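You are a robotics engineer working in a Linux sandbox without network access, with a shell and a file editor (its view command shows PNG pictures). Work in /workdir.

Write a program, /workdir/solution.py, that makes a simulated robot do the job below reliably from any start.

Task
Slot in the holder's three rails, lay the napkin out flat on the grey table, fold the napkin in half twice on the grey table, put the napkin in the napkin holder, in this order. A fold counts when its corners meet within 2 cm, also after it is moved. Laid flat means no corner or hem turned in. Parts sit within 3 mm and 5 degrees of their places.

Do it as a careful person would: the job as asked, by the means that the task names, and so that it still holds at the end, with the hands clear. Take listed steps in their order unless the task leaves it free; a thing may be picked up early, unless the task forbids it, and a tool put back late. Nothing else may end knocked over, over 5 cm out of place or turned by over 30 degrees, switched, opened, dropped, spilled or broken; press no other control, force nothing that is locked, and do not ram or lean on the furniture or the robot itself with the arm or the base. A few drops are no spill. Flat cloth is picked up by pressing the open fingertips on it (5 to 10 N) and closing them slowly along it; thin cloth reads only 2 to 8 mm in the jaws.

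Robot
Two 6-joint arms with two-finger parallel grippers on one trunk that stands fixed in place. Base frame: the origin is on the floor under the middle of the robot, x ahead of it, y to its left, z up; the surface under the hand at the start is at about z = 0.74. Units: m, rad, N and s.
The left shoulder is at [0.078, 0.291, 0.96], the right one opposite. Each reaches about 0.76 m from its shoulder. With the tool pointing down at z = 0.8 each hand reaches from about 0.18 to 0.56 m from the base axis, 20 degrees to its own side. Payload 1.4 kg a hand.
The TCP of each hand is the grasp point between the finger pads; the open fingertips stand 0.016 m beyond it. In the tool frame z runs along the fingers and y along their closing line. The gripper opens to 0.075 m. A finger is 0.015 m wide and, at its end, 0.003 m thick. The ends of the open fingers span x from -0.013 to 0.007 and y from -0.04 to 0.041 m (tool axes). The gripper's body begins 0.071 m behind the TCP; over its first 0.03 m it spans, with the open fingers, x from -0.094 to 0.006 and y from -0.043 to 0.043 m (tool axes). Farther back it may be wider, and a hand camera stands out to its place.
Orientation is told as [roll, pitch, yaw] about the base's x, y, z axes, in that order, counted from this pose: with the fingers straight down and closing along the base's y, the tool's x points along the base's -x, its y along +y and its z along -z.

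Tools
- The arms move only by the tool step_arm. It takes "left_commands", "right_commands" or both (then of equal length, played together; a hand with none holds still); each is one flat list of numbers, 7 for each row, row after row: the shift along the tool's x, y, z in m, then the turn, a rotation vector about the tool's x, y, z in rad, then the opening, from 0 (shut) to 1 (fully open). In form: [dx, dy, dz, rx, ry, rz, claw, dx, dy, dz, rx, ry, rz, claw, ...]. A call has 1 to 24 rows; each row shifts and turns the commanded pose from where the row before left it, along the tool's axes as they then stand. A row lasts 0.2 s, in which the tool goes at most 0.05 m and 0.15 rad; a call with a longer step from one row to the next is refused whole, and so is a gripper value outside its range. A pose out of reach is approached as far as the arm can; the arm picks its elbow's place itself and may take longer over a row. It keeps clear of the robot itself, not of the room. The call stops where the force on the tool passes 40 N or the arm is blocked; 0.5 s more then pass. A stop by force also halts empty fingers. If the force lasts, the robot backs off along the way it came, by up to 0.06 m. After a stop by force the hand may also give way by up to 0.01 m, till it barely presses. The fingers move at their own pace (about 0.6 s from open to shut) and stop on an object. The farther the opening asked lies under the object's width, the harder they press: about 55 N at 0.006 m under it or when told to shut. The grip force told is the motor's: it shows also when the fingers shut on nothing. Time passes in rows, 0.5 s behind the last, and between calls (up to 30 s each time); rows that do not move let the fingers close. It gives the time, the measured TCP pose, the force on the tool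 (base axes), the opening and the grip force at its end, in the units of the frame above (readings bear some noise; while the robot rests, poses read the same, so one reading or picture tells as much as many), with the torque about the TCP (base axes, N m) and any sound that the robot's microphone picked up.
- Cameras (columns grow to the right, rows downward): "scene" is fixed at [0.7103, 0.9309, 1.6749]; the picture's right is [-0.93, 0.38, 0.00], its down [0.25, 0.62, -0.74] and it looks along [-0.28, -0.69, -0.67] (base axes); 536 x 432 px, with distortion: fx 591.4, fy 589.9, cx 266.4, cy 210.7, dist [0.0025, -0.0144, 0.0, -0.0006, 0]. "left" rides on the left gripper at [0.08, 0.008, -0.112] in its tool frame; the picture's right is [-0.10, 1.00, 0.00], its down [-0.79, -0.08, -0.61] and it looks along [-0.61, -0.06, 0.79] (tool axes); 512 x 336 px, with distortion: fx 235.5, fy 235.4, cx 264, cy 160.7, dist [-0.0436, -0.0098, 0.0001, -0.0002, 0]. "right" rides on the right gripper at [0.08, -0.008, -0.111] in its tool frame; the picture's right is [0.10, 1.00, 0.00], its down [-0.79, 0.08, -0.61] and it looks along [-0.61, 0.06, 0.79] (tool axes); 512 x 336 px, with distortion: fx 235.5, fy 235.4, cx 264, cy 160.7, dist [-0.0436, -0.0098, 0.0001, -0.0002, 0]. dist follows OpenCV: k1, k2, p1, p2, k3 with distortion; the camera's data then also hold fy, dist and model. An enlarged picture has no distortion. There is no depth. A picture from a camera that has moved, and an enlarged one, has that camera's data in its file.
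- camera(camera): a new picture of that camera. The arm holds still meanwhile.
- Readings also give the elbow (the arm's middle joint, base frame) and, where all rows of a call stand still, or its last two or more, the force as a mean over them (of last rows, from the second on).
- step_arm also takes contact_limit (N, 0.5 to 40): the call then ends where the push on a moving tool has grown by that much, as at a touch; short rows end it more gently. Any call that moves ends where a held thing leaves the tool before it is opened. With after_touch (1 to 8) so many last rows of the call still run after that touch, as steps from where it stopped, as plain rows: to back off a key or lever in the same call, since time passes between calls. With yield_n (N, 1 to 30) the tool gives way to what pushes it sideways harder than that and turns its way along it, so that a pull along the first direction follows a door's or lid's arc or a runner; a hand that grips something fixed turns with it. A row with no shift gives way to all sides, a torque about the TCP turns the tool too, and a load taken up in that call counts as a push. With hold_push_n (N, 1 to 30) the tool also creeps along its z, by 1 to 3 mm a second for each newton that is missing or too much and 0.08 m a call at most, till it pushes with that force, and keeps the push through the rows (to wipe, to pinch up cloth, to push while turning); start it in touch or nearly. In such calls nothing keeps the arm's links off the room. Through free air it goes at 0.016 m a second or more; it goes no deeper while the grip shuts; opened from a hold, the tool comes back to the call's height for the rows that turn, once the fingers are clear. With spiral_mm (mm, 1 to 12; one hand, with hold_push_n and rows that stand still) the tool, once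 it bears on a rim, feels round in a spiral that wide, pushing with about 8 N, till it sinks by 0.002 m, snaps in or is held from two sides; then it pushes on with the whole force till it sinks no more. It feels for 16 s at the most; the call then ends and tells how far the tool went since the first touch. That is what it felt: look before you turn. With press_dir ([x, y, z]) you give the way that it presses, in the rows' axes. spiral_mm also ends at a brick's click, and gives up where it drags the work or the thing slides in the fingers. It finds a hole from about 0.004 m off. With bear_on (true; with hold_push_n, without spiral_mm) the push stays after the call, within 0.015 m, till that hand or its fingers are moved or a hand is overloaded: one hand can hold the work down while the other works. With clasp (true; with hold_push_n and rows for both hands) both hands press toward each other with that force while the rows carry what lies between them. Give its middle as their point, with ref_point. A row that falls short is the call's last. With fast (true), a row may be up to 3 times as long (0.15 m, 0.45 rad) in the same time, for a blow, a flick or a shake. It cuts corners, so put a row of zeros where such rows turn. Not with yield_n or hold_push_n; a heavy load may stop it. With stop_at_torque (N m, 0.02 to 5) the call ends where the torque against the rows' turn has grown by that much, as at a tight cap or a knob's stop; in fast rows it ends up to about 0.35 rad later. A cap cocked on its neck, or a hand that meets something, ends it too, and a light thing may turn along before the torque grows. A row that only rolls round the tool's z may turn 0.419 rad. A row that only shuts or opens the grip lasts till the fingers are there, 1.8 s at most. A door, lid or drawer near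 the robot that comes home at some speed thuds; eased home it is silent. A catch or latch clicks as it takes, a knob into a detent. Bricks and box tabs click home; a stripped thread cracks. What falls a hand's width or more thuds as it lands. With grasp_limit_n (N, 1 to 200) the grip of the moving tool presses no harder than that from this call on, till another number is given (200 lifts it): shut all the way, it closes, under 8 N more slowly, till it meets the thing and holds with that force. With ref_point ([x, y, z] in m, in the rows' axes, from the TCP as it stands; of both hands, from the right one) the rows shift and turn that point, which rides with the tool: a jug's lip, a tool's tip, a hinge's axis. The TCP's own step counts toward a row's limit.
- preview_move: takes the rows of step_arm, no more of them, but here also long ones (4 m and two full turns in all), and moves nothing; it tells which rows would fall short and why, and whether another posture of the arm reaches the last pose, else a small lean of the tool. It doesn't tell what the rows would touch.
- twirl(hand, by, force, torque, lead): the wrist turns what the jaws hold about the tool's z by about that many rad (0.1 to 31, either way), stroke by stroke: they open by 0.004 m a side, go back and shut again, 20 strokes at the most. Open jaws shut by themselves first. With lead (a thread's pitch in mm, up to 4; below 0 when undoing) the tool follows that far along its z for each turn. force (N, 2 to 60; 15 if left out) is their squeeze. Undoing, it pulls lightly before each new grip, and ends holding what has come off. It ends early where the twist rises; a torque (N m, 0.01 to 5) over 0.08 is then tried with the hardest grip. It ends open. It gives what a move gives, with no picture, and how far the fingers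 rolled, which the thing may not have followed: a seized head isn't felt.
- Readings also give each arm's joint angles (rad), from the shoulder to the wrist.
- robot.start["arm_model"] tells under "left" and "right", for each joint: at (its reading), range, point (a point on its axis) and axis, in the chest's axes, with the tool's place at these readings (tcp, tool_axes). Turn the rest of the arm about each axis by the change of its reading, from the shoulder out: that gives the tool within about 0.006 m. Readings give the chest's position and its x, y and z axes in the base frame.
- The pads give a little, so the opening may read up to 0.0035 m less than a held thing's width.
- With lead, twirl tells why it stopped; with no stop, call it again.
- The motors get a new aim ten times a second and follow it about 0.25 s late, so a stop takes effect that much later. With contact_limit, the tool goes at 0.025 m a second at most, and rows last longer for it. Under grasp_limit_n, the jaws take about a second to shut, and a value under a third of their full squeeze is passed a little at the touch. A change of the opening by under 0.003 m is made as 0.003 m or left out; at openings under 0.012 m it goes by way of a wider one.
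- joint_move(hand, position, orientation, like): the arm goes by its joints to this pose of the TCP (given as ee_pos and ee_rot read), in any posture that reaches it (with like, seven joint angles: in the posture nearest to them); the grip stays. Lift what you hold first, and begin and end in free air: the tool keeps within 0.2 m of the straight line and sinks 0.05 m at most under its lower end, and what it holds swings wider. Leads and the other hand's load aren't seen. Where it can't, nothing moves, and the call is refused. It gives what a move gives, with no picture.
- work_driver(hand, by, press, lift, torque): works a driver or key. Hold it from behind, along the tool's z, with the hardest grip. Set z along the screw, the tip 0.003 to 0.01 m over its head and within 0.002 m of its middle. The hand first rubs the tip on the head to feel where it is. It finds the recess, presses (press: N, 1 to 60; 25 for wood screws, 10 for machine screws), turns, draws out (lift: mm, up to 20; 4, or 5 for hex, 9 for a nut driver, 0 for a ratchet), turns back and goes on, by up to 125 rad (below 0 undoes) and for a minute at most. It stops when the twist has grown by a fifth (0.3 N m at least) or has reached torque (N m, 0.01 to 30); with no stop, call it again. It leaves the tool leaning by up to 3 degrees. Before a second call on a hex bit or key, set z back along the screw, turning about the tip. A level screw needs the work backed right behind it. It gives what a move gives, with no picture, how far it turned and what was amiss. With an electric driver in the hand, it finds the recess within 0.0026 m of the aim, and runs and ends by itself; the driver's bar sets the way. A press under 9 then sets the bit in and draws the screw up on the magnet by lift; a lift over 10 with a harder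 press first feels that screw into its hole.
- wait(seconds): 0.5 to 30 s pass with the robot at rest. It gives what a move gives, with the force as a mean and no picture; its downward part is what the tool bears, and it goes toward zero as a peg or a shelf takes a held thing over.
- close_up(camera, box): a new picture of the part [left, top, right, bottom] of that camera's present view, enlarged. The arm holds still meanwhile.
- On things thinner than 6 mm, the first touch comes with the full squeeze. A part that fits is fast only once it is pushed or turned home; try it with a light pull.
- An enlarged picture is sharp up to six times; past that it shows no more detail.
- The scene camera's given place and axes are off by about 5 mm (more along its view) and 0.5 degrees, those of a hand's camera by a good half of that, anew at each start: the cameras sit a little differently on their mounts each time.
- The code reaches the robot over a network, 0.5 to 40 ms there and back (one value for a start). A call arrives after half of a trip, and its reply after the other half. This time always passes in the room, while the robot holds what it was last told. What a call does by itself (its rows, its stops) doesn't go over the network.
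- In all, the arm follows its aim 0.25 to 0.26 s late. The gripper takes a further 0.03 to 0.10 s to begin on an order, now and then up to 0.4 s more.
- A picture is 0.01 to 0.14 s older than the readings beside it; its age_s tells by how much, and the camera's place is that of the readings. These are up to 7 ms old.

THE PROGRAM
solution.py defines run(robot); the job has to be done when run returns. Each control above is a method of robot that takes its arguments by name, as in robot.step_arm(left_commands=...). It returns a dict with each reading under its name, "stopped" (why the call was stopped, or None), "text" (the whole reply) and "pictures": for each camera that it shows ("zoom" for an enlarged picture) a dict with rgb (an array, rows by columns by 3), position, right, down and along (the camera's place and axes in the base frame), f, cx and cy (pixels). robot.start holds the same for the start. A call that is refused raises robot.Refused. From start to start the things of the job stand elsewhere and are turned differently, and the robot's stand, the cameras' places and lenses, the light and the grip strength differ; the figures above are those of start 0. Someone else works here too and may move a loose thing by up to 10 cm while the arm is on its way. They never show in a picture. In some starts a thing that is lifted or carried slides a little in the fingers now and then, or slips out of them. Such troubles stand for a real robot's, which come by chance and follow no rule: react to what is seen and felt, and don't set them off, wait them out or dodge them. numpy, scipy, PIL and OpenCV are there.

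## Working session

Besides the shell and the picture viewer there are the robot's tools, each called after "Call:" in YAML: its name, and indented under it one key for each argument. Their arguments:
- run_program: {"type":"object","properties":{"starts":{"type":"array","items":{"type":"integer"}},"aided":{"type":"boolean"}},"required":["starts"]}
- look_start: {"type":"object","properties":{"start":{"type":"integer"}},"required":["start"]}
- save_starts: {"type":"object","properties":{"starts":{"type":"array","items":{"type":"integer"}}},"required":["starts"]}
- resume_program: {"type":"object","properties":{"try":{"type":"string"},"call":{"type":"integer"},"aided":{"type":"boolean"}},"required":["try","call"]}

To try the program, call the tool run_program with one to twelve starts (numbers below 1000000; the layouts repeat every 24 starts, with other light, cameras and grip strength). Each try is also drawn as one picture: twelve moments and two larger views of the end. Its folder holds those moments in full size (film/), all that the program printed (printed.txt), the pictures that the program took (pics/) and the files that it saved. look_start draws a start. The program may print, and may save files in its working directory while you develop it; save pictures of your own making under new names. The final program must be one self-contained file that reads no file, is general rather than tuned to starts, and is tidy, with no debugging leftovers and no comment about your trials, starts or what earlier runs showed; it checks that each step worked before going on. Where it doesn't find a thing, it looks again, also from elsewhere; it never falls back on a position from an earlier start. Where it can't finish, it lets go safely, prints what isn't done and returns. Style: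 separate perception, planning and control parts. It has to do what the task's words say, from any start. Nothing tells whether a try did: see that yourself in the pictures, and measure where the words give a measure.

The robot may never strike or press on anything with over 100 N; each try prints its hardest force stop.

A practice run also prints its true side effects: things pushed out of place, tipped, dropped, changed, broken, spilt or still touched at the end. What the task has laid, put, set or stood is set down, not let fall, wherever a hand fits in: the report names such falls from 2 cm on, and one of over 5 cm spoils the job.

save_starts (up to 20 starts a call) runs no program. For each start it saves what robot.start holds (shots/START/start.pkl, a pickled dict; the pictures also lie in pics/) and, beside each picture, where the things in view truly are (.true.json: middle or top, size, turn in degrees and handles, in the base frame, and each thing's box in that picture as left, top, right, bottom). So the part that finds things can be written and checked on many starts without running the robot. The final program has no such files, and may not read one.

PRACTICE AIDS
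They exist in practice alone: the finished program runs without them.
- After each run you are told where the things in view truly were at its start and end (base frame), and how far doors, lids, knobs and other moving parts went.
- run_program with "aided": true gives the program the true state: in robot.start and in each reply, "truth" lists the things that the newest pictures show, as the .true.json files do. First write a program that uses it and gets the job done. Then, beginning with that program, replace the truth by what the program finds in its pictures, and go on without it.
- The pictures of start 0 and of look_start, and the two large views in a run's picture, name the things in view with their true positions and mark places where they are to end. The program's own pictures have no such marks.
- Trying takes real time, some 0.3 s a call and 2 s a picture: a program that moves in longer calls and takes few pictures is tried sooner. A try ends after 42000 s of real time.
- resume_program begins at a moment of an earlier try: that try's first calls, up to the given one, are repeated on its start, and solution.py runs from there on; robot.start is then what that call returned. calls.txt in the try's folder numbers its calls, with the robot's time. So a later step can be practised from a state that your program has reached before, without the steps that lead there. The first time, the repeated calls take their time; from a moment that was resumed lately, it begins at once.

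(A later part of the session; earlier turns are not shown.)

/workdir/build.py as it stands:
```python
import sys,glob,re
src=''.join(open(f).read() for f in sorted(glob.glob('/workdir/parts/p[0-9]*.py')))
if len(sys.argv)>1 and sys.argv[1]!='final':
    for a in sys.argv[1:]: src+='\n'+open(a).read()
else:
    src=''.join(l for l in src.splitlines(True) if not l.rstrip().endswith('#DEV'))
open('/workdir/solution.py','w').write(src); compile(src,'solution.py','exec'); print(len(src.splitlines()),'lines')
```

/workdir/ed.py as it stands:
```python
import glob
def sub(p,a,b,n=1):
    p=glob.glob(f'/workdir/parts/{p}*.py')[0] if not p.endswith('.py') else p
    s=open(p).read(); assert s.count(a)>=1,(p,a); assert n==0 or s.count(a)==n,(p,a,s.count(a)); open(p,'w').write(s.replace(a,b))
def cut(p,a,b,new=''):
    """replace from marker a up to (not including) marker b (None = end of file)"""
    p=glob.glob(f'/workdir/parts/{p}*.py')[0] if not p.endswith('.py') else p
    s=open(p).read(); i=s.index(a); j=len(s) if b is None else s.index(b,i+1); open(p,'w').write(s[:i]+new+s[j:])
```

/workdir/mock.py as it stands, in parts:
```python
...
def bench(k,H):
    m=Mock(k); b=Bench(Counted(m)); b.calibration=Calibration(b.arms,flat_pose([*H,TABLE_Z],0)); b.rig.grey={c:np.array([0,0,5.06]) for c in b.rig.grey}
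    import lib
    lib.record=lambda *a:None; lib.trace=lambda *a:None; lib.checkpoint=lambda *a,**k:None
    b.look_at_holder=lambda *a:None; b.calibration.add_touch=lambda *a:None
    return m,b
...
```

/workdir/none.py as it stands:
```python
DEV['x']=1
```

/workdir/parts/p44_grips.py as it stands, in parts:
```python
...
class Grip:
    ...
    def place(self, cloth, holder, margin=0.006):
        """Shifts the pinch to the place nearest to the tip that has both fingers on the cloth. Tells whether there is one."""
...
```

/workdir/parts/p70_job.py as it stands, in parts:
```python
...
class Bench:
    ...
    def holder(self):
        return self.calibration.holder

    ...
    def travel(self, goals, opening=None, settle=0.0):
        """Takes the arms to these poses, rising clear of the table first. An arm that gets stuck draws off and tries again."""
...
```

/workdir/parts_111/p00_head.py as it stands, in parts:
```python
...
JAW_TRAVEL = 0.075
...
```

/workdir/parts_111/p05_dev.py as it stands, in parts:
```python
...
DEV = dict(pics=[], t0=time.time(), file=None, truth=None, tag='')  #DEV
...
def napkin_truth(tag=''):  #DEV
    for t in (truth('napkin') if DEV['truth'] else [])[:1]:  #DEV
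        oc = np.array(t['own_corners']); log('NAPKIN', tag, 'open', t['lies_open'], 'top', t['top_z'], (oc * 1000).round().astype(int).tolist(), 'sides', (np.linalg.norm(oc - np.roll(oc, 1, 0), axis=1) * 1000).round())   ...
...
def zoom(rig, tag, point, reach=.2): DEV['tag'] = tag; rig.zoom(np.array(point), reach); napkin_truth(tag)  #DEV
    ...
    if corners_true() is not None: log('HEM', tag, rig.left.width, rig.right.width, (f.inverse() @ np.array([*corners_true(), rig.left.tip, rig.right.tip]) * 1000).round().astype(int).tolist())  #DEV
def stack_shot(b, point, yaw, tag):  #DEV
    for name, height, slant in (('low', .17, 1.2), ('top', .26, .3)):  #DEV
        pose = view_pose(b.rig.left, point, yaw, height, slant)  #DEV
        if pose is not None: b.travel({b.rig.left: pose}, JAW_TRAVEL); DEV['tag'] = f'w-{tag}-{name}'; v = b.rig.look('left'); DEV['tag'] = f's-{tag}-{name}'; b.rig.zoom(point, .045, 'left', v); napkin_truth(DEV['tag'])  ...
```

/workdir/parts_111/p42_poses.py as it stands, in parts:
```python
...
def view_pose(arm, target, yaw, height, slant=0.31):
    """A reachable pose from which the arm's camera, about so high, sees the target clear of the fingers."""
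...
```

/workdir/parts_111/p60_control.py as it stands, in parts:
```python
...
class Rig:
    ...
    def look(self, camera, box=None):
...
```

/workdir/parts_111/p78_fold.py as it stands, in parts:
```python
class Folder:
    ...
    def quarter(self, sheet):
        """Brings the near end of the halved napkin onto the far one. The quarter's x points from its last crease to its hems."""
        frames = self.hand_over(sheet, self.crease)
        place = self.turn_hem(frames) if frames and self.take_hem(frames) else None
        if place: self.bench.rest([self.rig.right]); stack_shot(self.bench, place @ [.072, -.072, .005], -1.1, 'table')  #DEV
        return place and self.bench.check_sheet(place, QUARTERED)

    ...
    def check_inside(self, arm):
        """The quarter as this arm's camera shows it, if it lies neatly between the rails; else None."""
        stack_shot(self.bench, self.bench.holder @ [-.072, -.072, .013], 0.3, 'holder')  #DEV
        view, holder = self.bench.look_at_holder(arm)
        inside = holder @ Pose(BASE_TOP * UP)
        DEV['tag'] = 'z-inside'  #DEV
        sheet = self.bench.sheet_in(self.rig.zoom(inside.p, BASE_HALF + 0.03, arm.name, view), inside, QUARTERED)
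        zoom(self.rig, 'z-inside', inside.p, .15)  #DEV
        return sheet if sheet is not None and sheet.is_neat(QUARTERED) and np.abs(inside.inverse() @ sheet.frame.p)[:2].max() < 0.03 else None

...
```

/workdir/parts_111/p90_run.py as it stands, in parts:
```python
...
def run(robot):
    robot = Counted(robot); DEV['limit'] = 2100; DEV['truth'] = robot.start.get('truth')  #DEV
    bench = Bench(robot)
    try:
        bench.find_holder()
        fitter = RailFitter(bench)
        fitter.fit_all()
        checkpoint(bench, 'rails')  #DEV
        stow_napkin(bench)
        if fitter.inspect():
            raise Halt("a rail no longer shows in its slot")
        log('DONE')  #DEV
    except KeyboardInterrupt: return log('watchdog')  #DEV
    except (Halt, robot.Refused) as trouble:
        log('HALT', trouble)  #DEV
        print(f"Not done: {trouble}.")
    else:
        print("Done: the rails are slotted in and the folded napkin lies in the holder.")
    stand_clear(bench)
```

```bash
cd /workdir && cat > e.py <<'EOF'
from ed import *
cut('p05','def stack_shot',None,'''def stack_shot(b, point, middle, yaw, tag):  #DEV
    for name, at, height, slant in (('low', point, .17, 1.2), ('top', (point + middle) / 2, .3, .2)):  #DEV
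        pose = view_pose(b.rig.left, at, yaw, height, slant)  #DEV
        if pose is not None: b.travel({b.rig.left: pose}, JAW_TRAVEL); DEV['tag'] = f'w-{tag}-{name}'; v = b.rig.look('left'); DEV['tag'] = f's-{tag}-{name}'; b.rig.zoom(point, .045, 'left', v); napkin_truth(DEV['tag']); DEV['tag'] = 'x'  #DEV
''')
sub('p78',"place @ [.072, -.072, .005], -1.1","place @ [.072, -.072, .005], place.p, -1.1")
sub('p78',"self.bench.holder @ [-.072, -.072, .013], 0.3","self.bench.holder @ [-.072, -.072, .013], self.bench.holder.p, 0.3")
sub('p90',"DEV['limit'] = 2100","DEV['limit'] = 2400")
EOF
python e.py; python build.py none.py
```

```text
2944 lines
```

Call:
run_program:
  starts: [154,156,157,158,159,160,161,162,163,164,165,166]
  aided: true

```text
start 154: the program ran to its end; ended at 569 s after 390 calls; force stops 0; side effects: none; picture: runs/112_start154/film.png
truly, at the start (base frame, m): rhinestone rail middle [0.191, 0.121, 0.752], turned -86.0 degrees; rhinestone rail middle [0.231, 0.157, 0.752], turned -89.0 degrees; rhinestone rail middle [0.271, 0.047, 0.752], turned -91.0 degrees; napkin middle [0.432, -0.236, 0.757], its own corners [[0.458, -0.188, 0.741], [0.526, -0.21, 0.751], [0.45, -0.307, 0.751], [0.31, -0.251, 0.741]], 33% lying open; grey table top [0.495, -0.12, 0.74], turned -90.0 degrees; napkin holder top [0.44, 0.155, 0.748], turned -90.0 degrees; napkin holder middle [0.44, 0.155, 0.766], turned -90.0 degrees; little drawer middle [0.399, 0.365, 0.755], turned -90.0 degrees; little drawer middle [0.244, 0.405, 0.755], turned -90.0 degrees
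truly, at the end (base frame, m): rhinestone rail middle [0.439, 0.042, 0.76], turned 1.0 degrees; rhinestone rail middle [0.436, 0.272, 0.76], turned 1.0 degrees; rhinestone rail middle [0.553, 0.157, 0.76], turned -89.0 degrees; napkin middle [0.419, 0.16, 0.751], its own corners [[0.339, 0.083, 0.751], [0.354, 0.078, 0.755], [0.329, 0.091, 0.749], [0.333, 0.087, 0.749]], 25% lying open; grey table top [0.495, -0.12, 0.74], turned -90.0 degrees; napkin holder top [0.438, 0.156, 0.748], turned -89.0 degrees; little drawer middle [0.244, 0.405, 0.755], turned -90.0 degrees; little drawer middle [0.399, 0.365, 0.755], turned -90.0 degrees; little drawer middle [0.244, 0.53, 0.755], turned -90.0 degrees; chest top middle [0.405, 0.508, 0.755], turned -90.0 degrees; red tape gun middle [0.349, -0.626, 0.769], turned 10.0 degrees; chest base middle [0.395, 0.68, 0.812], turned -90.0 degrees; napkin holder middle [0.438, 0.156, 0.766], turned -89.0 degrees; chest leaflet middle [0.644, 0.53, 0.873], turned -90.0 degrees; brown carton left bottom flap middle [0.258, -0.815, 0.748], turned to 0.0 degrees (shut 90.0, open 0.0); brown carton left wall middle [0.345, -0.815, 0.748], turned to 2.0 degrees (shut 90.0, open 0.0)
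truly, parts that move: brown carton left wall turns from 90 (shut) to 0 (open) degrees: 2 at the start, 2 to 2 on the way, 2 at the end; brown carton left bottom flap turns from 90 (shut) to 0 (open) degrees: 0 at the start, 0 to 0 on the way, 0 at the end
Done: the rails are slotted in and the folded napkin lies in the holder.

start 156: the program ran to its end; ended at 1036 s after 672 calls; force stops 0; side effects: none; picture: runs/112_start156/film.png
truly, at the start (base frame, m): rhinestone rail middle [0.296, 0.217, 0.752], turned -94.0 degrees; rhinestone rail middle [0.351, 0.216, 0.752], turned -90.0 degrees; rhinestone rail middle [0.256, 0.222, 0.752], turned 88.0 degrees; napkin middle [0.469, -0.188, 0.756], its own corners [[0.496, -0.141, 0.741], [0.572, -0.163, 0.755], [0.533, -0.271, 0.741], [0.351, -0.172, 0.741]], 31% lying open; grey table top [0.595, -0.02, 0.74], turned -90.0 degrees; napkin holder top [0.54, 0.255, 0.748], turned -90.0 degrees; napkin holder middle [0.54, 0.255, 0.766], turned -90.0 degrees; little drawer middle [0.344, 0.505, 0.755], turned -90.0 degrees; little drawer middle [0.499, 0.465, 0.755], turned -90.0 degrees
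truly, at the end (base frame, m): rhinestone rail middle [0.535, 0.371, 0.76], turned 1.0 degrees; rhinestone rail middle [0.654, 0.258, 0.76], turned -89.0 degrees; rhinestone rail middle [0.539, 0.142, 0.76], turned -179.0 degrees; napkin middle [0.536, 0.257, 0.752], its own corners [[0.445, 0.192, 0.749], [0.454, 0.206, 0.752], [0.448, 0.186, 0.753], [0.447, 0.185, 0.752]], 25% lying open; grey table top [0.595, -0.02, 0.74], turned -90.0 degrees; napkin holder top [0.538, 0.256, 0.748], turned -89.0 degrees; little drawer middle [0.344, 0.505, 0.755], turned -90.0 degrees; red tape gun middle [0.449, -0.526, 0.769], turned 10.0 degrees; little drawer middle [0.344, 0.63, 0.755], turned -90.0 degrees; little drawer middle [0.499, 0.465, 0.755], turned -90.0 degrees; chest top middle [0.505, 0.608, 0.755], turned -90.0 degrees; brown carton left bottom flap middle [0.358, -0.715, 0.748], turned to 0.0 degrees (shut 90.0, open 0.0); napkin holder middle [0.538, 0.256, 0.766], turned -89.0 degrees; brown carton front bottom flap middle [0.354, -0.74, 0.742], turned to 0.0 degrees (shut 90.0, open 0.0); brown carton left wall middle [0.445, -0.715, 0.748], turned to 2.0 degrees (shut 90.0, open 0.0); brown carton middle [0.445, -0.74, 0.742], turned -90.0 degrees
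truly, parts that move: brown carton left bottom flap turns from 90 (shut) to 0 (open) degrees: 0 at the start, 0 to 0 on the way, 0 at the end; brown carton left wall turns from 90 (shut) to 0 (open) degrees: 2 at the start, 2 to 2 on the way, 2 at the end; brown carton left top flap turns from 90 (shut) to 0 (open) degrees: 0 at the start, 0 to 0 on the way, 0 at the end; brown carton front bottom flap turns from 90 (shut) to 0 (open) degrees: 0 at the start, 0 to 0 on the way, 0 at the end; brown carton front top flap turns from 90 (shut) to 0 (open) degrees: 0 at the start, 0 to 0 on the way, 0 at the end
Done: the rails are slotted in and the folded napkin lies in the holder.

start 157: the program ran to its end; ended at 1330 s after 877 calls; force stops 0; side effects: napkin is still touched; picture: runs/112_start157/film.png
truly, at the start (base frame, m): rhinestone rail middle [0.24, 0.177, 0.752], turned -90.0 degrees; rhinestone rail middle [0.28, 0.152, 0.752], turned -97.0 degrees; rhinestone rail middle [0.328, 0.134, 0.752], turned -90.0 degrees; napkin middle [0.487, -0.246, 0.756], its own corners [[0.535, -0.216, 0.741], [0.566, -0.258, 0.759], [0.491, -0.382, 0.741], [0.373, -0.174, 0.741]], 33% lying open; grey table top [0.545, -0.12, 0.74], turned -90.0 degrees; napkin holder top [0.49, 0.155, 0.748], turned -90.0 degrees; little drawer middle [0.294, 0.405, 0.755], turned -90.0 degrees; little drawer middle [0.294, 0.53, 0.755], turned -90.0 degrees; chest top middle [0.455, 0.508, 0.755], turned -90.0 degrees; little drawer middle [0.449, 0.365, 0.755], turned -90.0 degrees; chest base middle [0.445, 0.68, 0.812], turned -90.0 degrees; pearl cap middle [0.255, 0.78, 0.753], turned -90.0 degrees; pearl cap middle [0.305, 0.78, 0.753],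 turned -90.0 degrees; grooved post middle [0.375, 0.805, 0.807], turned -90.0 degrees; napkin holder middle [0.49, 0.155, 0.766], turned -90.0 degrees; pearl cap middle [0.255, 0.83, 0.753], turned -90.0 degrees
truly, at the end (base frame, m): rhinestone rail middle [0.489, 0.041, 0.76], turned 0.0 degrees; rhinestone rail middle [0.488, 0.271, 0.76], turned 0.0 degrees; rhinestone rail middle [0.604, 0.156, 0.76], turned -90.0 degrees; napkin middle [0.422, -0.27, 0.755], its own corners [[0.448, -0.267, 0.741], [0.435, -0.196, 0.746], [0.461, -0.408, 0.741], [0.494, -0.328, 0.741]], 24% lying open; grey table top [0.545, -0.12, 0.74], turned -90.0 degrees; napkin holder top [0.489, 0.155, 0.748], turned -90.0 degrees; red tape gun middle [0.399, -0.626, 0.769], turned 10.0 degrees; napkin holder middle [0.489, 0.155, 0.766], turned -90.0 degrees
truly, parts that move: brown carton left wall turns from 90 (shut) to 0 (open) degrees: 2 at the start, 2 to 2 on the way, 2 at the end; brown carton left top flap turns from 90 (shut) to 0 (open) degrees: 0 at the start, 0 to 0 on the way, 0 at the end

start 158: the program ran to its end; ended at 315 s after 195 calls; force stops 0; side effects: none; picture: runs/112_start158/film.png
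truly, at the start (base frame, m): rhinestone rail middle [0.247, 0.337, 0.752], turned -85.0 degrees; rhinestone rail middle [0.286, 0.304, 0.752], turned -91.0 degrees; rhinestone rail middle [0.329, 0.334, 0.752], turned -96.0 degrees; napkin middle [0.494, -0.053, 0.756], its own corners [[0.527, -0.009, 0.741], [0.588, -0.065, 0.741], [0.495, -0.142, 0.743], [0.367, -0.024, 0.741]], 32% lying open; grey table top [0.545, 0.03, 0.74], turned -90.0 degrees; napkin holder top [0.49, 0.305, 0.748], turned -90.0 degrees; napkin holder middle [0.49, 0.305, 0.766], turned -90.0 degrees; little drawer middle [0.294, 0.555, 0.755], turned -90.0 degrees; little drawer middle [0.449, 0.515, 0.755], turned -90.0 degrees; little drawer middle [0.294, 0.68, 0.755], turned -90.0 degrees; chest top middle [0.455, 0.658, 0.755], turned -90.0 degrees
truly, at the end (base frame, m): rhinestone rail middle [0.399, 0.024, 0.762], turned -180.0 degrees; rhinestone rail middle [0.604, 0.308, 0.76], turned 91.0 degrees; rhinestone rail middle [0.316, 0.051, 0.752], turned -92.0 degrees; napkin middle [0.494, -0.053, 0.754], its own corners [[0.527, -0.009, 0.741], [0.589, -0.066, 0.741], [0.495, -0.142, 0.743], [0.367, -0.024, 0.741]], 32% lying open; grey table top [0.545, 0.03, 0.74], turned -90.0 degrees; napkin holder top [0.489, 0.306, 0.748], turned -89.0 degrees; little drawer middle [0.294, 0.555, 0.755], turned -90.0 degrees; red tape gun middle [0.399, -0.476, 0.769], turned 10.0 degrees; little drawer middle [0.449, 0.515, 0.755], turned -90.0 degrees; napkin holder middle [0.489, 0.306, 0.766], turned -89.0 degrees; brown carton left bottom flap middle [0.308, -0.665, 0.748], turned to 0.0 degrees (shut 90.0, open 0.0); little drawer middle [0.294, 0.68, 0.755], turned -90.0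 degrees; brown carton left wall middle [0.395, -0.665, 0.748], turned to 2.0 degrees (shut 90.0, open 0.0); brown carton front bottom flap middle [0.304, -0.69, 0.742], turned to 0.0 degrees (shut 90.0, open 0.0); chest top middle [0.455, 0.658, 0.755], turned -90.0 degrees; brown carton middle [0.395, -0.69, 0.742], turned -90.0 degrees
truly, parts that move: brown carton left wall turns from 90 (shut) to 0 (open) degrees: 2 at the start, 2 to 2 on the way, 2 at the end; brown carton left top flap turns from 90 (shut) to 0 (open) degrees: 0 at the start, 0 to 0 on the way, 0 at the end; brown carton left bottom flap turns from 90 (shut) to 0 (open) degrees: 0 at the start, 0 to 0 on the way, 0 at the end; brown carton front bottom flap turns from 90 (shut) to 0 (open) degrees: 0 at the start, 0 to 0 on the way, 0 at the end
Not done: there is no room to stand a rail on the table.

start 159: the program ran to its end; ended at 491 s after 284 calls; force stops 0; side effects: none; picture: runs/112_start159/film.png
truly, at the start (base frame, m): rhinestone rail middle [0.294, 0.213, 0.752], turned 87.0 degrees; rhinestone rail middle [0.337, 0.145, 0.752], turned -87.0 degrees; rhinestone rail middle [0.392, 0.244, 0.752], turned -90.0 degrees; napkin middle [0.465, -0.202, 0.759], its own corners [[0.488, -0.16, 0.741], [0.555, -0.208, 0.741], [0.456, -0.321, 0.741], [0.35, -0.16, 0.741]], 30% lying open; grey table top [0.595, -0.12, 0.74], turned -90.0 degrees; napkin holder top [0.54, 0.155, 0.748], turned -90.0 degrees; napkin holder middle [0.54, 0.155, 0.766], turned -90.0 degrees; little drawer middle [0.344, 0.405, 0.755], turned -90.0 degrees; little drawer middle [0.499, 0.365, 0.755], turned -90.0 degrees
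truly, at the end (base frame, m): rhinestone rail middle [0.294, 0.213, 0.752], turned 87.0 degrees; rhinestone rail middle [0.337, 0.145, 0.752], turned -87.0 degrees; rhinestone rail middle [0.363, 0.021, 0.746], turned -10.0 degrees; napkin middle [0.465, -0.202, 0.759], its own corners [[0.488, -0.16, 0.741], [0.555, -0.208, 0.741], [0.456, -0.321, 0.741], [0.35, -0.16, 0.741]], 30% lying open; grey table top [0.595, -0.12, 0.74], turned -90.0 degrees; napkin holder top [0.54, 0.155, 0.748], turned -90.0 degrees; little drawer middle [0.344, 0.405, 0.755], turned -90.0 degrees; little drawer middle [0.344, 0.53, 0.755], turned -90.0 degrees; little drawer middle [0.499, 0.365, 0.755], turned -90.0 degrees; chest top middle [0.505, 0.508, 0.755], turned -90.0 degrees; red tape gun middle [0.449, -0.626, 0.769], turned 10.0 degrees; chest base middle [0.495, 0.68, 0.812], turned -90.0 degrees; napkin holder middle [0.54, 0.155, 0.766], turned -90.0 degrees; pearl cap middle [0.305, 0.78, 0.753], turned -90.0 degrees; pearl cap middle [0.355, 0.78, 0.753], turned -90.0 degrees; grooved post middle [0.425, 0.805, 0.807], turned -90.0 degrees
Not done: the rails are not all slotted in.

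start 160: the program ran to its end; ended at 585 s after 404 calls; force stops 0; side effects: none; picture: runs/112_start160/film.png
truly, at the start (base frame, m): rhinestone rail middle [0.233, 0.21, 0.752], turned -84.0 degrees; rhinestone rail middle [0.288, 0.223, 0.752], turned -90.0 degrees; rhinestone rail middle [0.325, 0.177, 0.752], turned -93.0 degrees; napkin middle [0.432, -0.159, 0.753], its own corners [[0.449, -0.101, 0.741], [0.521, -0.107, 0.751], [0.525, -0.273, 0.741], [0.31, -0.131, 0.741]], 36% lying open; grey table top [0.545, -0.07, 0.74], turned -90.0 degrees; napkin holder top [0.49, 0.205, 0.748], turned -90.0 degrees; napkin holder middle [0.49, 0.205, 0.766], turned -90.0 degrees; little drawer middle [0.449, 0.415, 0.755], turned -90.0 degrees; little drawer middle [0.294, 0.455, 0.755], turned -90.0 degrees
truly, at the end (base frame, m): rhinestone rail middle [0.49, 0.091, 0.76], turned 0.0 degrees; rhinestone rail middle [0.489, 0.321, 0.76], turned 0.0 degrees; rhinestone rail middle [0.604, 0.206, 0.76], turned -90.0 degrees; napkin middle [0.48, 0.197, 0.752], its own corners [[0.387, 0.132, 0.749], [0.422, 0.101, 0.749], [0.393, 0.127, 0.749], [0.388, 0.132, 0.75]], 27% lying open; grey table top [0.545, -0.07, 0.74], turned -90.0 degrees; napkin holder top [0.49, 0.205, 0.748], turned -90.0 degrees; little drawer middle [0.294, 0.455, 0.755], turned -90.0 degrees; little drawer middle [0.294, 0.58, 0.755], turned -90.0 degrees; little drawer middle [0.449, 0.415, 0.755], turned -90.0 degrees; red tape gun middle [0.399, -0.576, 0.769], turned 10.0 degrees; chest top middle [0.455, 0.558, 0.755], turned -90.0 degrees; napkin holder middle [0.49, 0.205, 0.766], turned -90.0 degrees; chest base middle [0.445, 0.73, 0.812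], turned -90.0 degrees; brown carton left bottom flap middle [0.308, -0.765, 0.748], turned to 0.0 degrees (shut 90.0, open 0.0); brown carton left wall middle [0.395, -0.765, 0.748], turned to 2.0 degrees (shut 90.0, open 0.0); brown carton front bottom flap middle [0.304, -0.79, 0.742], turned to 0.0 degrees (shut 90.0, open 0.0)
truly, parts that move: brown carton left bottom flap turns from 90 (shut) to 0 (open) degrees: 0 at the start, 0 to 0 on the way, 0 at the end; brown carton left wall turns from 90 (shut) to 0 (open) degrees: 2 at the start, 2 to 2 on the way, 2 at the end; brown carton front bottom flap turns from 90 (shut) to 0 (open) degrees: 0 at the start, 0 to 0 on the way, 0 at the end; brown carton left top flap turns from 90 (shut) to 0 (open) degrees: 0 at the start, 0 to 0 on the way, 0 at the end
Done: the rails are slotted in and the folded napkin lies in the holder.

start 161: the program ran to its end; ended at 669 s after 448 calls; force stops 0; side effects: none; picture: runs/112_start161/film.png
truly, at the start (base frame, m): rhinestone rail middle [0.241, 0.255, 0.752], turned -90.0 degrees; rhinestone rail middle [0.327, 0.306, 0.752], turned -88.0 degrees; rhinestone rail middle [0.209, 0.189, 0.752], turned -92.0 degrees; napkin middle [0.368, -0.181, 0.756], its own corners [[0.387, -0.126, 0.741], [0.464, -0.155, 0.742], [0.461, -0.286, 0.741], [0.244, -0.162, 0.741]], 35% lying open; grey table top [0.545, -0.02, 0.74], turned -90.0 degrees; napkin holder top [0.49, 0.255, 0.748], turned -90.0 degrees; napkin holder middle [0.49, 0.255, 0.766], turned -90.0 degrees; little drawer middle [0.449, 0.465, 0.755], turned -90.0 degrees; little drawer middle [0.294, 0.505, 0.755], turned -90.0 degrees
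truly, at the end (base frame, m): rhinestone rail middle [0.488, 0.37, 0.76], turned -180.0 degrees; rhinestone rail middle [0.605, 0.256, 0.76], turned -90.0 degrees; rhinestone rail middle [0.489, 0.141, 0.76], turned 0.0 degrees; napkin middle [0.485, 0.245, 0.751], its own corners [[0.405, 0.166, 0.755], [0.404, 0.166, 0.749], [0.402, 0.171, 0.749], [0.405, 0.173, 0.767]], 27% lying open; grey table top [0.545, -0.02, 0.74], turned -90.0 degrees; napkin holder top [0.49, 0.256, 0.748], turned -90.0 degrees; little drawer middle [0.294, 0.505, 0.755], turned -90.0 degrees; red tape gun middle [0.399, -0.526, 0.769], turned 10.0 degrees; little drawer middle [0.449, 0.465, 0.755], turned -90.0 degrees; little drawer middle [0.294, 0.63, 0.755], turned -90.0 degrees; chest top middle [0.455, 0.608, 0.755], turned -90.0 degrees; napkin holder middle [0.49, 0.256, 0.766], turned -90.0 degrees; brown carton left bottom flap middle [0.308, -0.715, 0.748], turned to 0.0 degrees (shut 90.0, open 0.0); brown carton left wall middle [0.395, -0.715, 0.748], turned to 2.0 degrees (shut 90.0, open 0.0); brown carton front bottom flap middle [0.304, -0.74, 0.742], turned to 0.0 degrees (shut 90.0, open 0.0); brown carton middle [0.395, -0.74, 0.742], turned -90.0 degrees
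truly, parts that move: brown carton left bottom flap turns from 90 (shut) to 0 (open) degrees: 0 at the start, 0 to 0 on the way, 0 at the end; brown carton left wall turns from 90 (shut) to 0 (open) degrees: 2 at the start, 2 to 2 on the way, 2 at the end; brown carton front bottom flap turns from 90 (shut) to 0 (open) degrees: 0 at the start, 0 to 0 on the way, 0 at the end; brown carton left top flap turns from 90 (shut) to 0 (open) degrees: 0 at the start, 0 to 0 on the way, 0 at the end; brown carton front top flap turns from 90 (shut) to 0 (open) degrees: 0 at the start, 0 to 0 on the way, 0 at the end
Done: the rails are slotted in and the folded napkin lies in the holder.

start 162: the program ran to its end; ended at 891 s after 620 calls; force stops 0; side effects: none; picture: runs/112_start162/film.png
truly, at the start (base frame, m): rhinestone rail middle [0.264, 0.147, 0.752], turned 85.0 degrees; rhinestone rail middle [0.327, 0.24, 0.752], turned 79.0 degrees; rhinestone rail middle [0.381, 0.214, 0.752], turned -87.0 degrees; napkin middle [0.459, -0.144, 0.755], its own corners [[0.508, -0.11, 0.741], [0.546, -0.179, 0.751], [0.445, -0.303, 0.741], [0.383, -0.04, 0.741]], 37% lying open; grey table top [0.595, -0.07, 0.74], turned -90.0 degrees; napkin holder top [0.54, 0.205, 0.748], turned -90.0 degrees; napkin holder middle [0.54, 0.205, 0.766], turned -90.0 degrees; little drawer middle [0.344, 0.455, 0.755], turned -90.0 degrees; little drawer middle [0.499, 0.415, 0.755], turned -90.0 degrees; little drawer middle [0.344, 0.58, 0.755], turned -90.0 degrees; chest top middle [0.505, 0.558, 0.755], turned -90.0 degrees
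truly, at the end (base frame, m): rhinestone rail middle [0.539, 0.092, 0.76], turned -180.0 degrees; rhinestone rail middle [0.538, 0.321, 0.76], turned -180.0 degrees; rhinestone rail middle [0.654, 0.207, 0.76], turned -90.0 degrees; napkin middle [0.529, 0.192, 0.751], its own corners [[0.451, 0.11, 0.75], [0.45, 0.116, 0.752], [0.45, 0.113, 0.749], [0.452, 0.111, 0.749]], 26% lying open; grey table top [0.595, -0.07, 0.74], turned -90.0 degrees; napkin holder top [0.539, 0.206, 0.748], turned -90.0 degrees; little drawer middle [0.344, 0.455, 0.755], turned -90.0 degrees; little drawer middle [0.344, 0.58, 0.755], turned -90.0 degrees; little drawer middle [0.499, 0.415, 0.755], turned -90.0 degrees; red tape gun middle [0.449, -0.576, 0.769], turned 10.0 degrees; chest top middle [0.505, 0.558, 0.755], turned -90.0 degrees; napkin holder middle [0.539, 0.206, 0.766], turned -90.0 degrees; brown carton left bottom flap middle [0.358, -0.765, 0.748], turned to 0.0 degrees (shut 90.0, open 0.0); chest base middle [0.495, 0.73, 0.812], turned -90.0 degrees; brown carton left wall middle [0.445, -0.765, 0.748], turned to 2.0 degrees (shut 90.0, open 0.0); brown carton front bottom flap middle [0.354, -0.79, 0.742], turned to 0.0 degrees (shut 90.0, open 0.0)
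truly, parts that move: brown carton left bottom flap turns from 90 (shut) to 0 (open) degrees: 0 at the start, 0 to 0 on the way, 0 at the end; brown carton front bottom flap turns from 90 (shut) to 0 (open) degrees: 0 at the start, 0 to 0 on the way, 0 at the end; brown carton left wall turns from 90 (shut) to 0 (open) degrees: 2 at the start, 2 to 2 on the way, 2 at the end
Not done: a rail no longer shows in its slot.

start 163: the program ran to its end; ended at 1270 s after 844 calls; force stops 0; side effects: napkin is still touched; picture: runs/112_start163/film.png
truly, at the start (base frame, m): rhinestone rail middle [0.218, 0.221, 0.752], turned -90.0 degrees; rhinestone rail middle [0.263, 0.183, 0.752], turned -82.0 degrees; rhinestone rail middle [0.334, 0.199, 0.752], turned -92.0 degrees; napkin middle [0.451, -0.138, 0.757], its own corners [[0.485, -0.12, 0.741], [0.543, -0.17, 0.75], [0.474, -0.262, 0.741], [0.365, -0.045, 0.741]], 33% lying open; grey table top [0.545, -0.07, 0.74], turned -90.0 degrees; napkin holder top [0.49, 0.205, 0.748], turned -90.0 degrees; napkin holder middle [0.49, 0.205, 0.766], turned -90.0 degrees; little drawer middle [0.449, 0.415, 0.755], turned -90.0 degrees; little drawer middle [0.294, 0.455, 0.755], turned -90.0 degrees
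truly, at the end (base frame, m): rhinestone rail middle [0.489, 0.091, 0.76], turned 0.0 degrees; rhinestone rail middle [0.489, 0.321, 0.76], turned 0.0 degrees; rhinestone rail middle [0.604, 0.206, 0.76], turned -90.0 degrees; napkin middle [0.249, -0.144, 0.755], its own corners [[0.255, -0.233, 0.741], [0.25, -0.004, 0.752], [0.305, -0.075, 0.741], [0.23, -0.294, 0.741]], 28% lying open; grey table top [0.545, -0.07, 0.74], turned -90.0 degrees; napkin holder top [0.49, 0.205, 0.748], turned -90.0 degrees; napkin holder middle [0.49, 0.205, 0.766], turned -90.0 degrees; red tape gun middle [0.399, -0.576, 0.769], turned 10.0 degrees
truly, parts that move: brown carton left bottom flap turns from 90 (shut) to 0 (open) degrees: 0 at the start, 0 to 0 on the way, 0 at the end; brown carton left wall turns from 90 (shut) to 0 (open) degrees: 2 at the start, 2 to 2 on the way, 2 at the end; brown carton left top flap turns from 90 (shut) to 0 (open) degrees: 0 at the start, 0 to 0 on the way, 0 at the end; brown carton front bottom flap turns from 90 (shut) to 0 (open) degrees: 0 at the start, 0 to 0 on the way, 0 at the end

start 164: the program ran to its end; ended at 616 s after 420 calls; force stops 0; side effects: none; picture: runs/112_start164/film.png
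truly, at the start (base frame, m): rhinestone rail middle [0.284, 0.218, 0.752], turned -99.0 degrees; rhinestone rail middle [0.335, 0.21, 0.752], turned -90.0 degrees; rhinestone rail middle [0.379, 0.223, 0.752], turned -84.0 degrees; napkin middle [0.494, -0.183, 0.758], its own corners [[0.523, -0.132, 0.741], [0.594, -0.175, 0.741], [0.49, -0.309, 0.741], [0.362, -0.108, 0.741]], 35% lying open; grey table top [0.595, -0.07, 0.74], turned -90.0 degrees; napkin holder top [0.54, 0.205, 0.748], turned -90.0 degrees; little drawer middle [0.344, 0.455, 0.755], turned -90.0 degrees; little drawer middle [0.344, 0.58, 0.755], turned -90.0 degrees; little drawer middle [0.499, 0.415, 0.755], turned -90.0 degrees; chest top middle [0.505, 0.558, 0.755], turned -90.0 degrees; chest base middle [0.495, 0.73, 0.812], turned -90.0 degrees; pearl cap middle [0.305, 0.83, 0.753], turned -90.0 degrees
truly, at the end (base frame, m): rhinestone rail middle [0.539, 0.091, 0.76], turned 0.0 degrees; rhinestone rail middle [0.539, 0.321, 0.76], turned 0.0 degrees; rhinestone rail middle [0.655, 0.206, 0.76], turned -90.0 degrees; napkin middle [0.524, 0.195, 0.751], its own corners [[0.44, 0.122, 0.749], [0.449, 0.11, 0.749], [0.448, 0.111, 0.749], [0.445, 0.126, 0.752]], 27% lying open; grey table top [0.595, -0.07, 0.74], turned -90.0 degrees; napkin holder top [0.54, 0.206, 0.748], turned -90.0 degrees; little drawer middle [0.344, 0.455, 0.755], turned -90.0 degrees; little drawer middle [0.344, 0.58, 0.755], turned -90.0 degrees; red tape gun middle [0.449, -0.576, 0.769], turned 10.0 degrees; little drawer middle [0.499, 0.415, 0.755], turned -90.0 degrees; chest top middle [0.505, 0.558, 0.755], turned -90.0 degrees; napkin holder middle [0.54, 0.206, 0.766], turned -90.0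 degrees; brown carton left bottom flap middle [0.358, -0.765, 0.748], turned to 0.0 degrees (shut 90.0, open 0.0); chest base middle [0.495, 0.73, 0.812], turned -90.0 degrees; brown carton left wall middle [0.445, -0.765, 0.748], turned to 2.0 degrees (shut 90.0, open 0.0); brown carton front bottom flap middle [0.354, -0.79, 0.742], turned to 0.0 degrees (shut 90.0, open 0.0)
truly, parts that move: brown carton left wall turns from 90 (shut) to 0 (open) degrees: 2 at the start, 2 to 2 on the way, 2 at the end; brown carton left bottom flap turns from 90 (shut) to 0 (open) degrees: 0 at the start, 0 to 0 on the way, 0 at the end; brown carton front bottom flap turns from 90 (shut) to 0 (open) degrees: 0 at the start, 0 to 0 on the way, 0 at the end
Done: the rails are slotted in and the folded napkin lies in the holder.

start 165: the program ran to its end; ended at 588 s after 394 calls; force stops 0; side effects: none; picture: runs/112_start165/film.png
truly, at the start (base frame, m): rhinestone rail middle [0.302, 0.084, 0.752], turned 91.0 degrees; rhinestone rail middle [0.333, 0.155, 0.752], turned -90.0 degrees; rhinestone rail middle [0.378, 0.103, 0.752], turned 93.0 degrees; napkin middle [0.406, -0.195, 0.757], its own corners [[0.448, -0.163, 0.741], [0.479, -0.184, 0.766], [0.408, -0.353, 0.741], [0.323, -0.108, 0.741]], 34% lying open; grey table top [0.595, -0.12, 0.74], turned -90.0 degrees; napkin holder top [0.54, 0.155, 0.748], turned -90.0 degrees; napkin holder middle [0.54, 0.155, 0.766], turned -90.0 degrees; little drawer middle [0.344, 0.405, 0.755], turned -90.0 degrees
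truly, at the end (base frame, m): rhinestone rail middle [0.539, 0.041, 0.76], turned 180.0 degrees; rhinestone rail middle [0.539, 0.271, 0.76], turned 0.0 degrees; rhinestone rail middle [0.655, 0.156, 0.76], turned 90.0 degrees; napkin middle [0.526, 0.143, 0.751], its own corners [[0.445, 0.063, 0.754], [0.438, 0.087, 0.749], [0.438, 0.081, 0.749], [0.445, 0.064, 0.749]], 27% lying open; grey table top [0.595, -0.12, 0.74], turned -90.0 degrees; napkin holder top [0.539, 0.155, 0.748], turned -90.0 degrees; little drawer middle [0.344, 0.405, 0.755], turned -90.0 degrees; little drawer middle [0.344, 0.53, 0.755], turned -90.0 degrees; little drawer middle [0.499, 0.365, 0.755], turned -90.0 degrees; chest top middle [0.505, 0.508, 0.755], turned -90.0 degrees; red tape gun middle [0.449, -0.626, 0.769], turned 10.0 degrees; chest base middle [0.495, 0.68, 0.812], turned -90.0 degrees; napkin holder middle [0.539, 0.155, 0.766], turned -90.0 degrees
Done: the rails are slotted in and the folded napkin lies in the holder.

start 166: the program ran to its end; ended at 1329 s after 844 calls; force stops 0; side effects: napkin is still touched; picture: runs/112_start166/film.png
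truly, at the start (base frame, m): rhinestone rail middle [0.232, 0.258, 0.752], turned -93.0 degrees; rhinestone rail middle [0.279, 0.201, 0.752], turned -90.0 degrees; rhinestone rail middle [0.326, 0.16, 0.752], turned 98.0 degrees; napkin middle [0.462, -0.172, 0.758], its own corners [[0.507, -0.143, 0.741], [0.479, -0.206, 0.78], [0.496, -0.281, 0.741], [0.364, -0.087, 0.742]], 31% lying open; grey table top [0.545, -0.07, 0.74], turned -90.0 degrees; napkin holder top [0.49, 0.205, 0.748], turned -90.0 degrees; napkin holder middle [0.49, 0.205, 0.766], turned -90.0 degrees; little drawer middle [0.449, 0.415, 0.755], turned -90.0 degrees; little drawer middle [0.294, 0.455, 0.755], turned -90.0 degrees; chest top middle [0.455, 0.558, 0.755], turned -90.0 degrees
truly, at the end (base frame, m): rhinestone rail middle [0.49, 0.091, 0.76], turned 0.0 degrees; rhinestone rail middle [0.487, 0.321, 0.76], turned 0.0 degrees; rhinestone rail middle [0.604, 0.207, 0.76], turned 91.0 degrees; napkin middle [0.424, -0.111, 0.742], its own corners [[0.276, -0.288, 0.753], [0.246, 0.03, 0.741], [0.576, 0.071, 0.741], [0.598, -0.249, 0.741]], 96% lying open; grey table top [0.545, -0.07, 0.74], turned -90.0 degrees; napkin holder top [0.489, 0.206, 0.748], turned -90.0 degrees; napkin holder middle [0.489, 0.206, 0.766], turned -90.0 degrees; red tape gun middle [0.399, -0.576, 0.769], turned 10.0 degrees; little drawer middle [0.449, 0.415, 0.755], turned -90.0 degrees
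truly, parts that move: brown carton left bottom flap turns from 90 (shut) to 0 (open) degrees: 0 at the start, 0 to 0 on the way, 0 at the end; brown carton left wall turns from 90 (shut) to 0 (open) degrees: 2 at the start, 2 to 2 on the way, 2 at the end; brown carton front bottom flap turns from 90 (shut) to 0 (open) degrees: 0 at the start, 0 to 0 on the way, 0 at the end
```

```bash
cd /workdir; python ly.py '112*' | sed -E 's/( \| \{[0-9x]+ r[0-9]+\}){3,}/ .../g; s/( \| check4[^|]*\| \{[^}]*\})+( \| check4[^|]*\| \{[^}]*\} \| scooped)/ ..\2/g' | cut -c1-420
```

```text
112_start154 
  pinch L265 R304 | laid F1,2 N0,-22 | before F2,-1 N0,-26 | ready F1,-1 N-1,-24 | 
    check4 8,-10 11,-18 12,-39 =41 | {166x177 r14} .. | check4 10,-9 15,-17 23,-39 =45 | {164x170 r11} | scooped 0.0028 | z-tow 12,-8 19,-14 28,-33 =43 | check4 4,4 10,8 25,13 =28 | {167x166 r6}
112_start156 
  pinch L295 R264 | laid F11,-27 N17,1 | before F10,-26 N17,1 | ready F11,-26 N16,2 | 
    check4 3,-4 -7,3 -23,5 =27 | {162x176 r9} .. | check4 5,-4 -2,-1 -17,-2 =22 | {164x164 r13} | scooped 0.0027 | z-tow 8,-3 3,-2 -17,-5 =25 | check4 3,7 4,6 7,-15 =22 | {166x162 r4}
112_start157 
  pinch L298 R294 | laid F-2,1 N2,3 | before F-2,1 N2,3 | ready F-1,2 N1,2 | 
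    check4 6,-4 -1,-4 -3,-3 =9 | {156x177 r8} | check4 6,-3 -7,-5 -3,-4 =13 ...
112_start158 HALT there is no room to stand a rail on the table

112_start159 HALT the rails are not all slotted in

112_start160 
  pinch L296 R270 | laid F-1,11 N1,3 | before F0,10 N0,1 | ready F0,10 N0,1 | 
    check4 23,-32 -1,1 -1,1 =41 | {168x175 r14} .. | check4 25,-31 -1,1 1,-5 =41 | {168x162 r14} | scooped 0.0026 | z-tow 30,-29 -2,3 -1,0 =45 | check4 31,24 -6,-5 -5,-5 =46 | {172x172 r13}
112_start161 
  pinch L288 R295 | laid F7,-4 N8,2 | before F6,-2 N8,2 | ready F7,-4 N8,2 | 
    check4 6,-5 -16,-4 -9,-7 =21 | {171x170 r8} .. | check4 8,-4 -8,-7 -2,-9 =16 | {163x167 r6} | scooped 0.0029 | z-tow 8,-4 -2,-7 4,-8 =10 | check4 2,5 3,5 3,-2 =7 | {165x167 r5}
112_start162 
  pinch L295 R285 | laid F-13,23 N-14,-3 | before F-15,24 N-11,0 | ready F-15,24 N-11,-1 | 
    check4 23,-18 2,-15 16,-19 =29 | {165x166 r11} .. | check4 23,-16 3,-15 18,-16 =28 | {173x170 r10} | scooped 0.0029 | z-tow 27,-13 15,-13 24,-13 =29 | check4 11,16 12,10 10,11 =19 ... | 
  pinch L296 R291 | laid F2,-7 N7,2 | before F2,-8 N7,2 | ready F3,-6 N6,3 | 
    check4 7,-2 6,-2 -1,0 =8 | {168x169 r6} .. | check4 7,-3 6,-3 -1,0 =8 | {166x166 r4} | scooped 0.0029 | z-tow 7,-2 6,-2 -1,0 =8 | check4 2,2 1,3 0,-3 =6 | {166x166 r4} | HALT a rail no longer shows in its slot

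112_start163 
  pinch L295 R293 | laid F-22,40 N-18,-4 | before F-23,40 N-18,-4 | ready F-24,39 N-18,-4 | 
    check4 44,-45 0,-34 27,-22 =62 ... | 
  pinch L294 R291 | laid F6,-1 N6,-1 | before F4,-1 N5,0 | ready F3,-2 N6,-1 | 
    check4 2,-8 -17,4 -13,2 =21 | {163x176 r9} | check4 5,-8 -5,-3 0,-9 =11 | {157x168 r9} | check4 5,-8 -2,-4 4,-10 =11 ...
112_start164 
  pinch L292 R290 | laid F8,-10 N12,1 | before F8,-10 N11,1 | ready F9,-9 N11,0 | 
    check4 16,-12 3,-7 0,-8 =20 | {171x166 r12} .. | check4 16,-12 6,-10 1,-11 =20 | {169x170 r11} | scooped 0.0025 | z-tow 17,-10 13,-8 8,-10 =20 | check4 9,12 8,11 5,-4 =16 | {171x169 r8}
112_start165 
  pinch L297 R295 | laid F-4,3 N-1,1 | before F-5,4 N-2,1 | ready F-4,3 N-1,2 | 
    check4 10,-4 10,-7 12,-7 =13 | {165x182 r14} .. | check4 10,-3 12,-9 14,-9 =16 | {162x169 r10} | scooped 0.0027 | z-tow 11,-2 17,-5 18,-5 =18 | check4 1,6 10,22 10,23 =25 | {169x168 r9}
112_start166 
```

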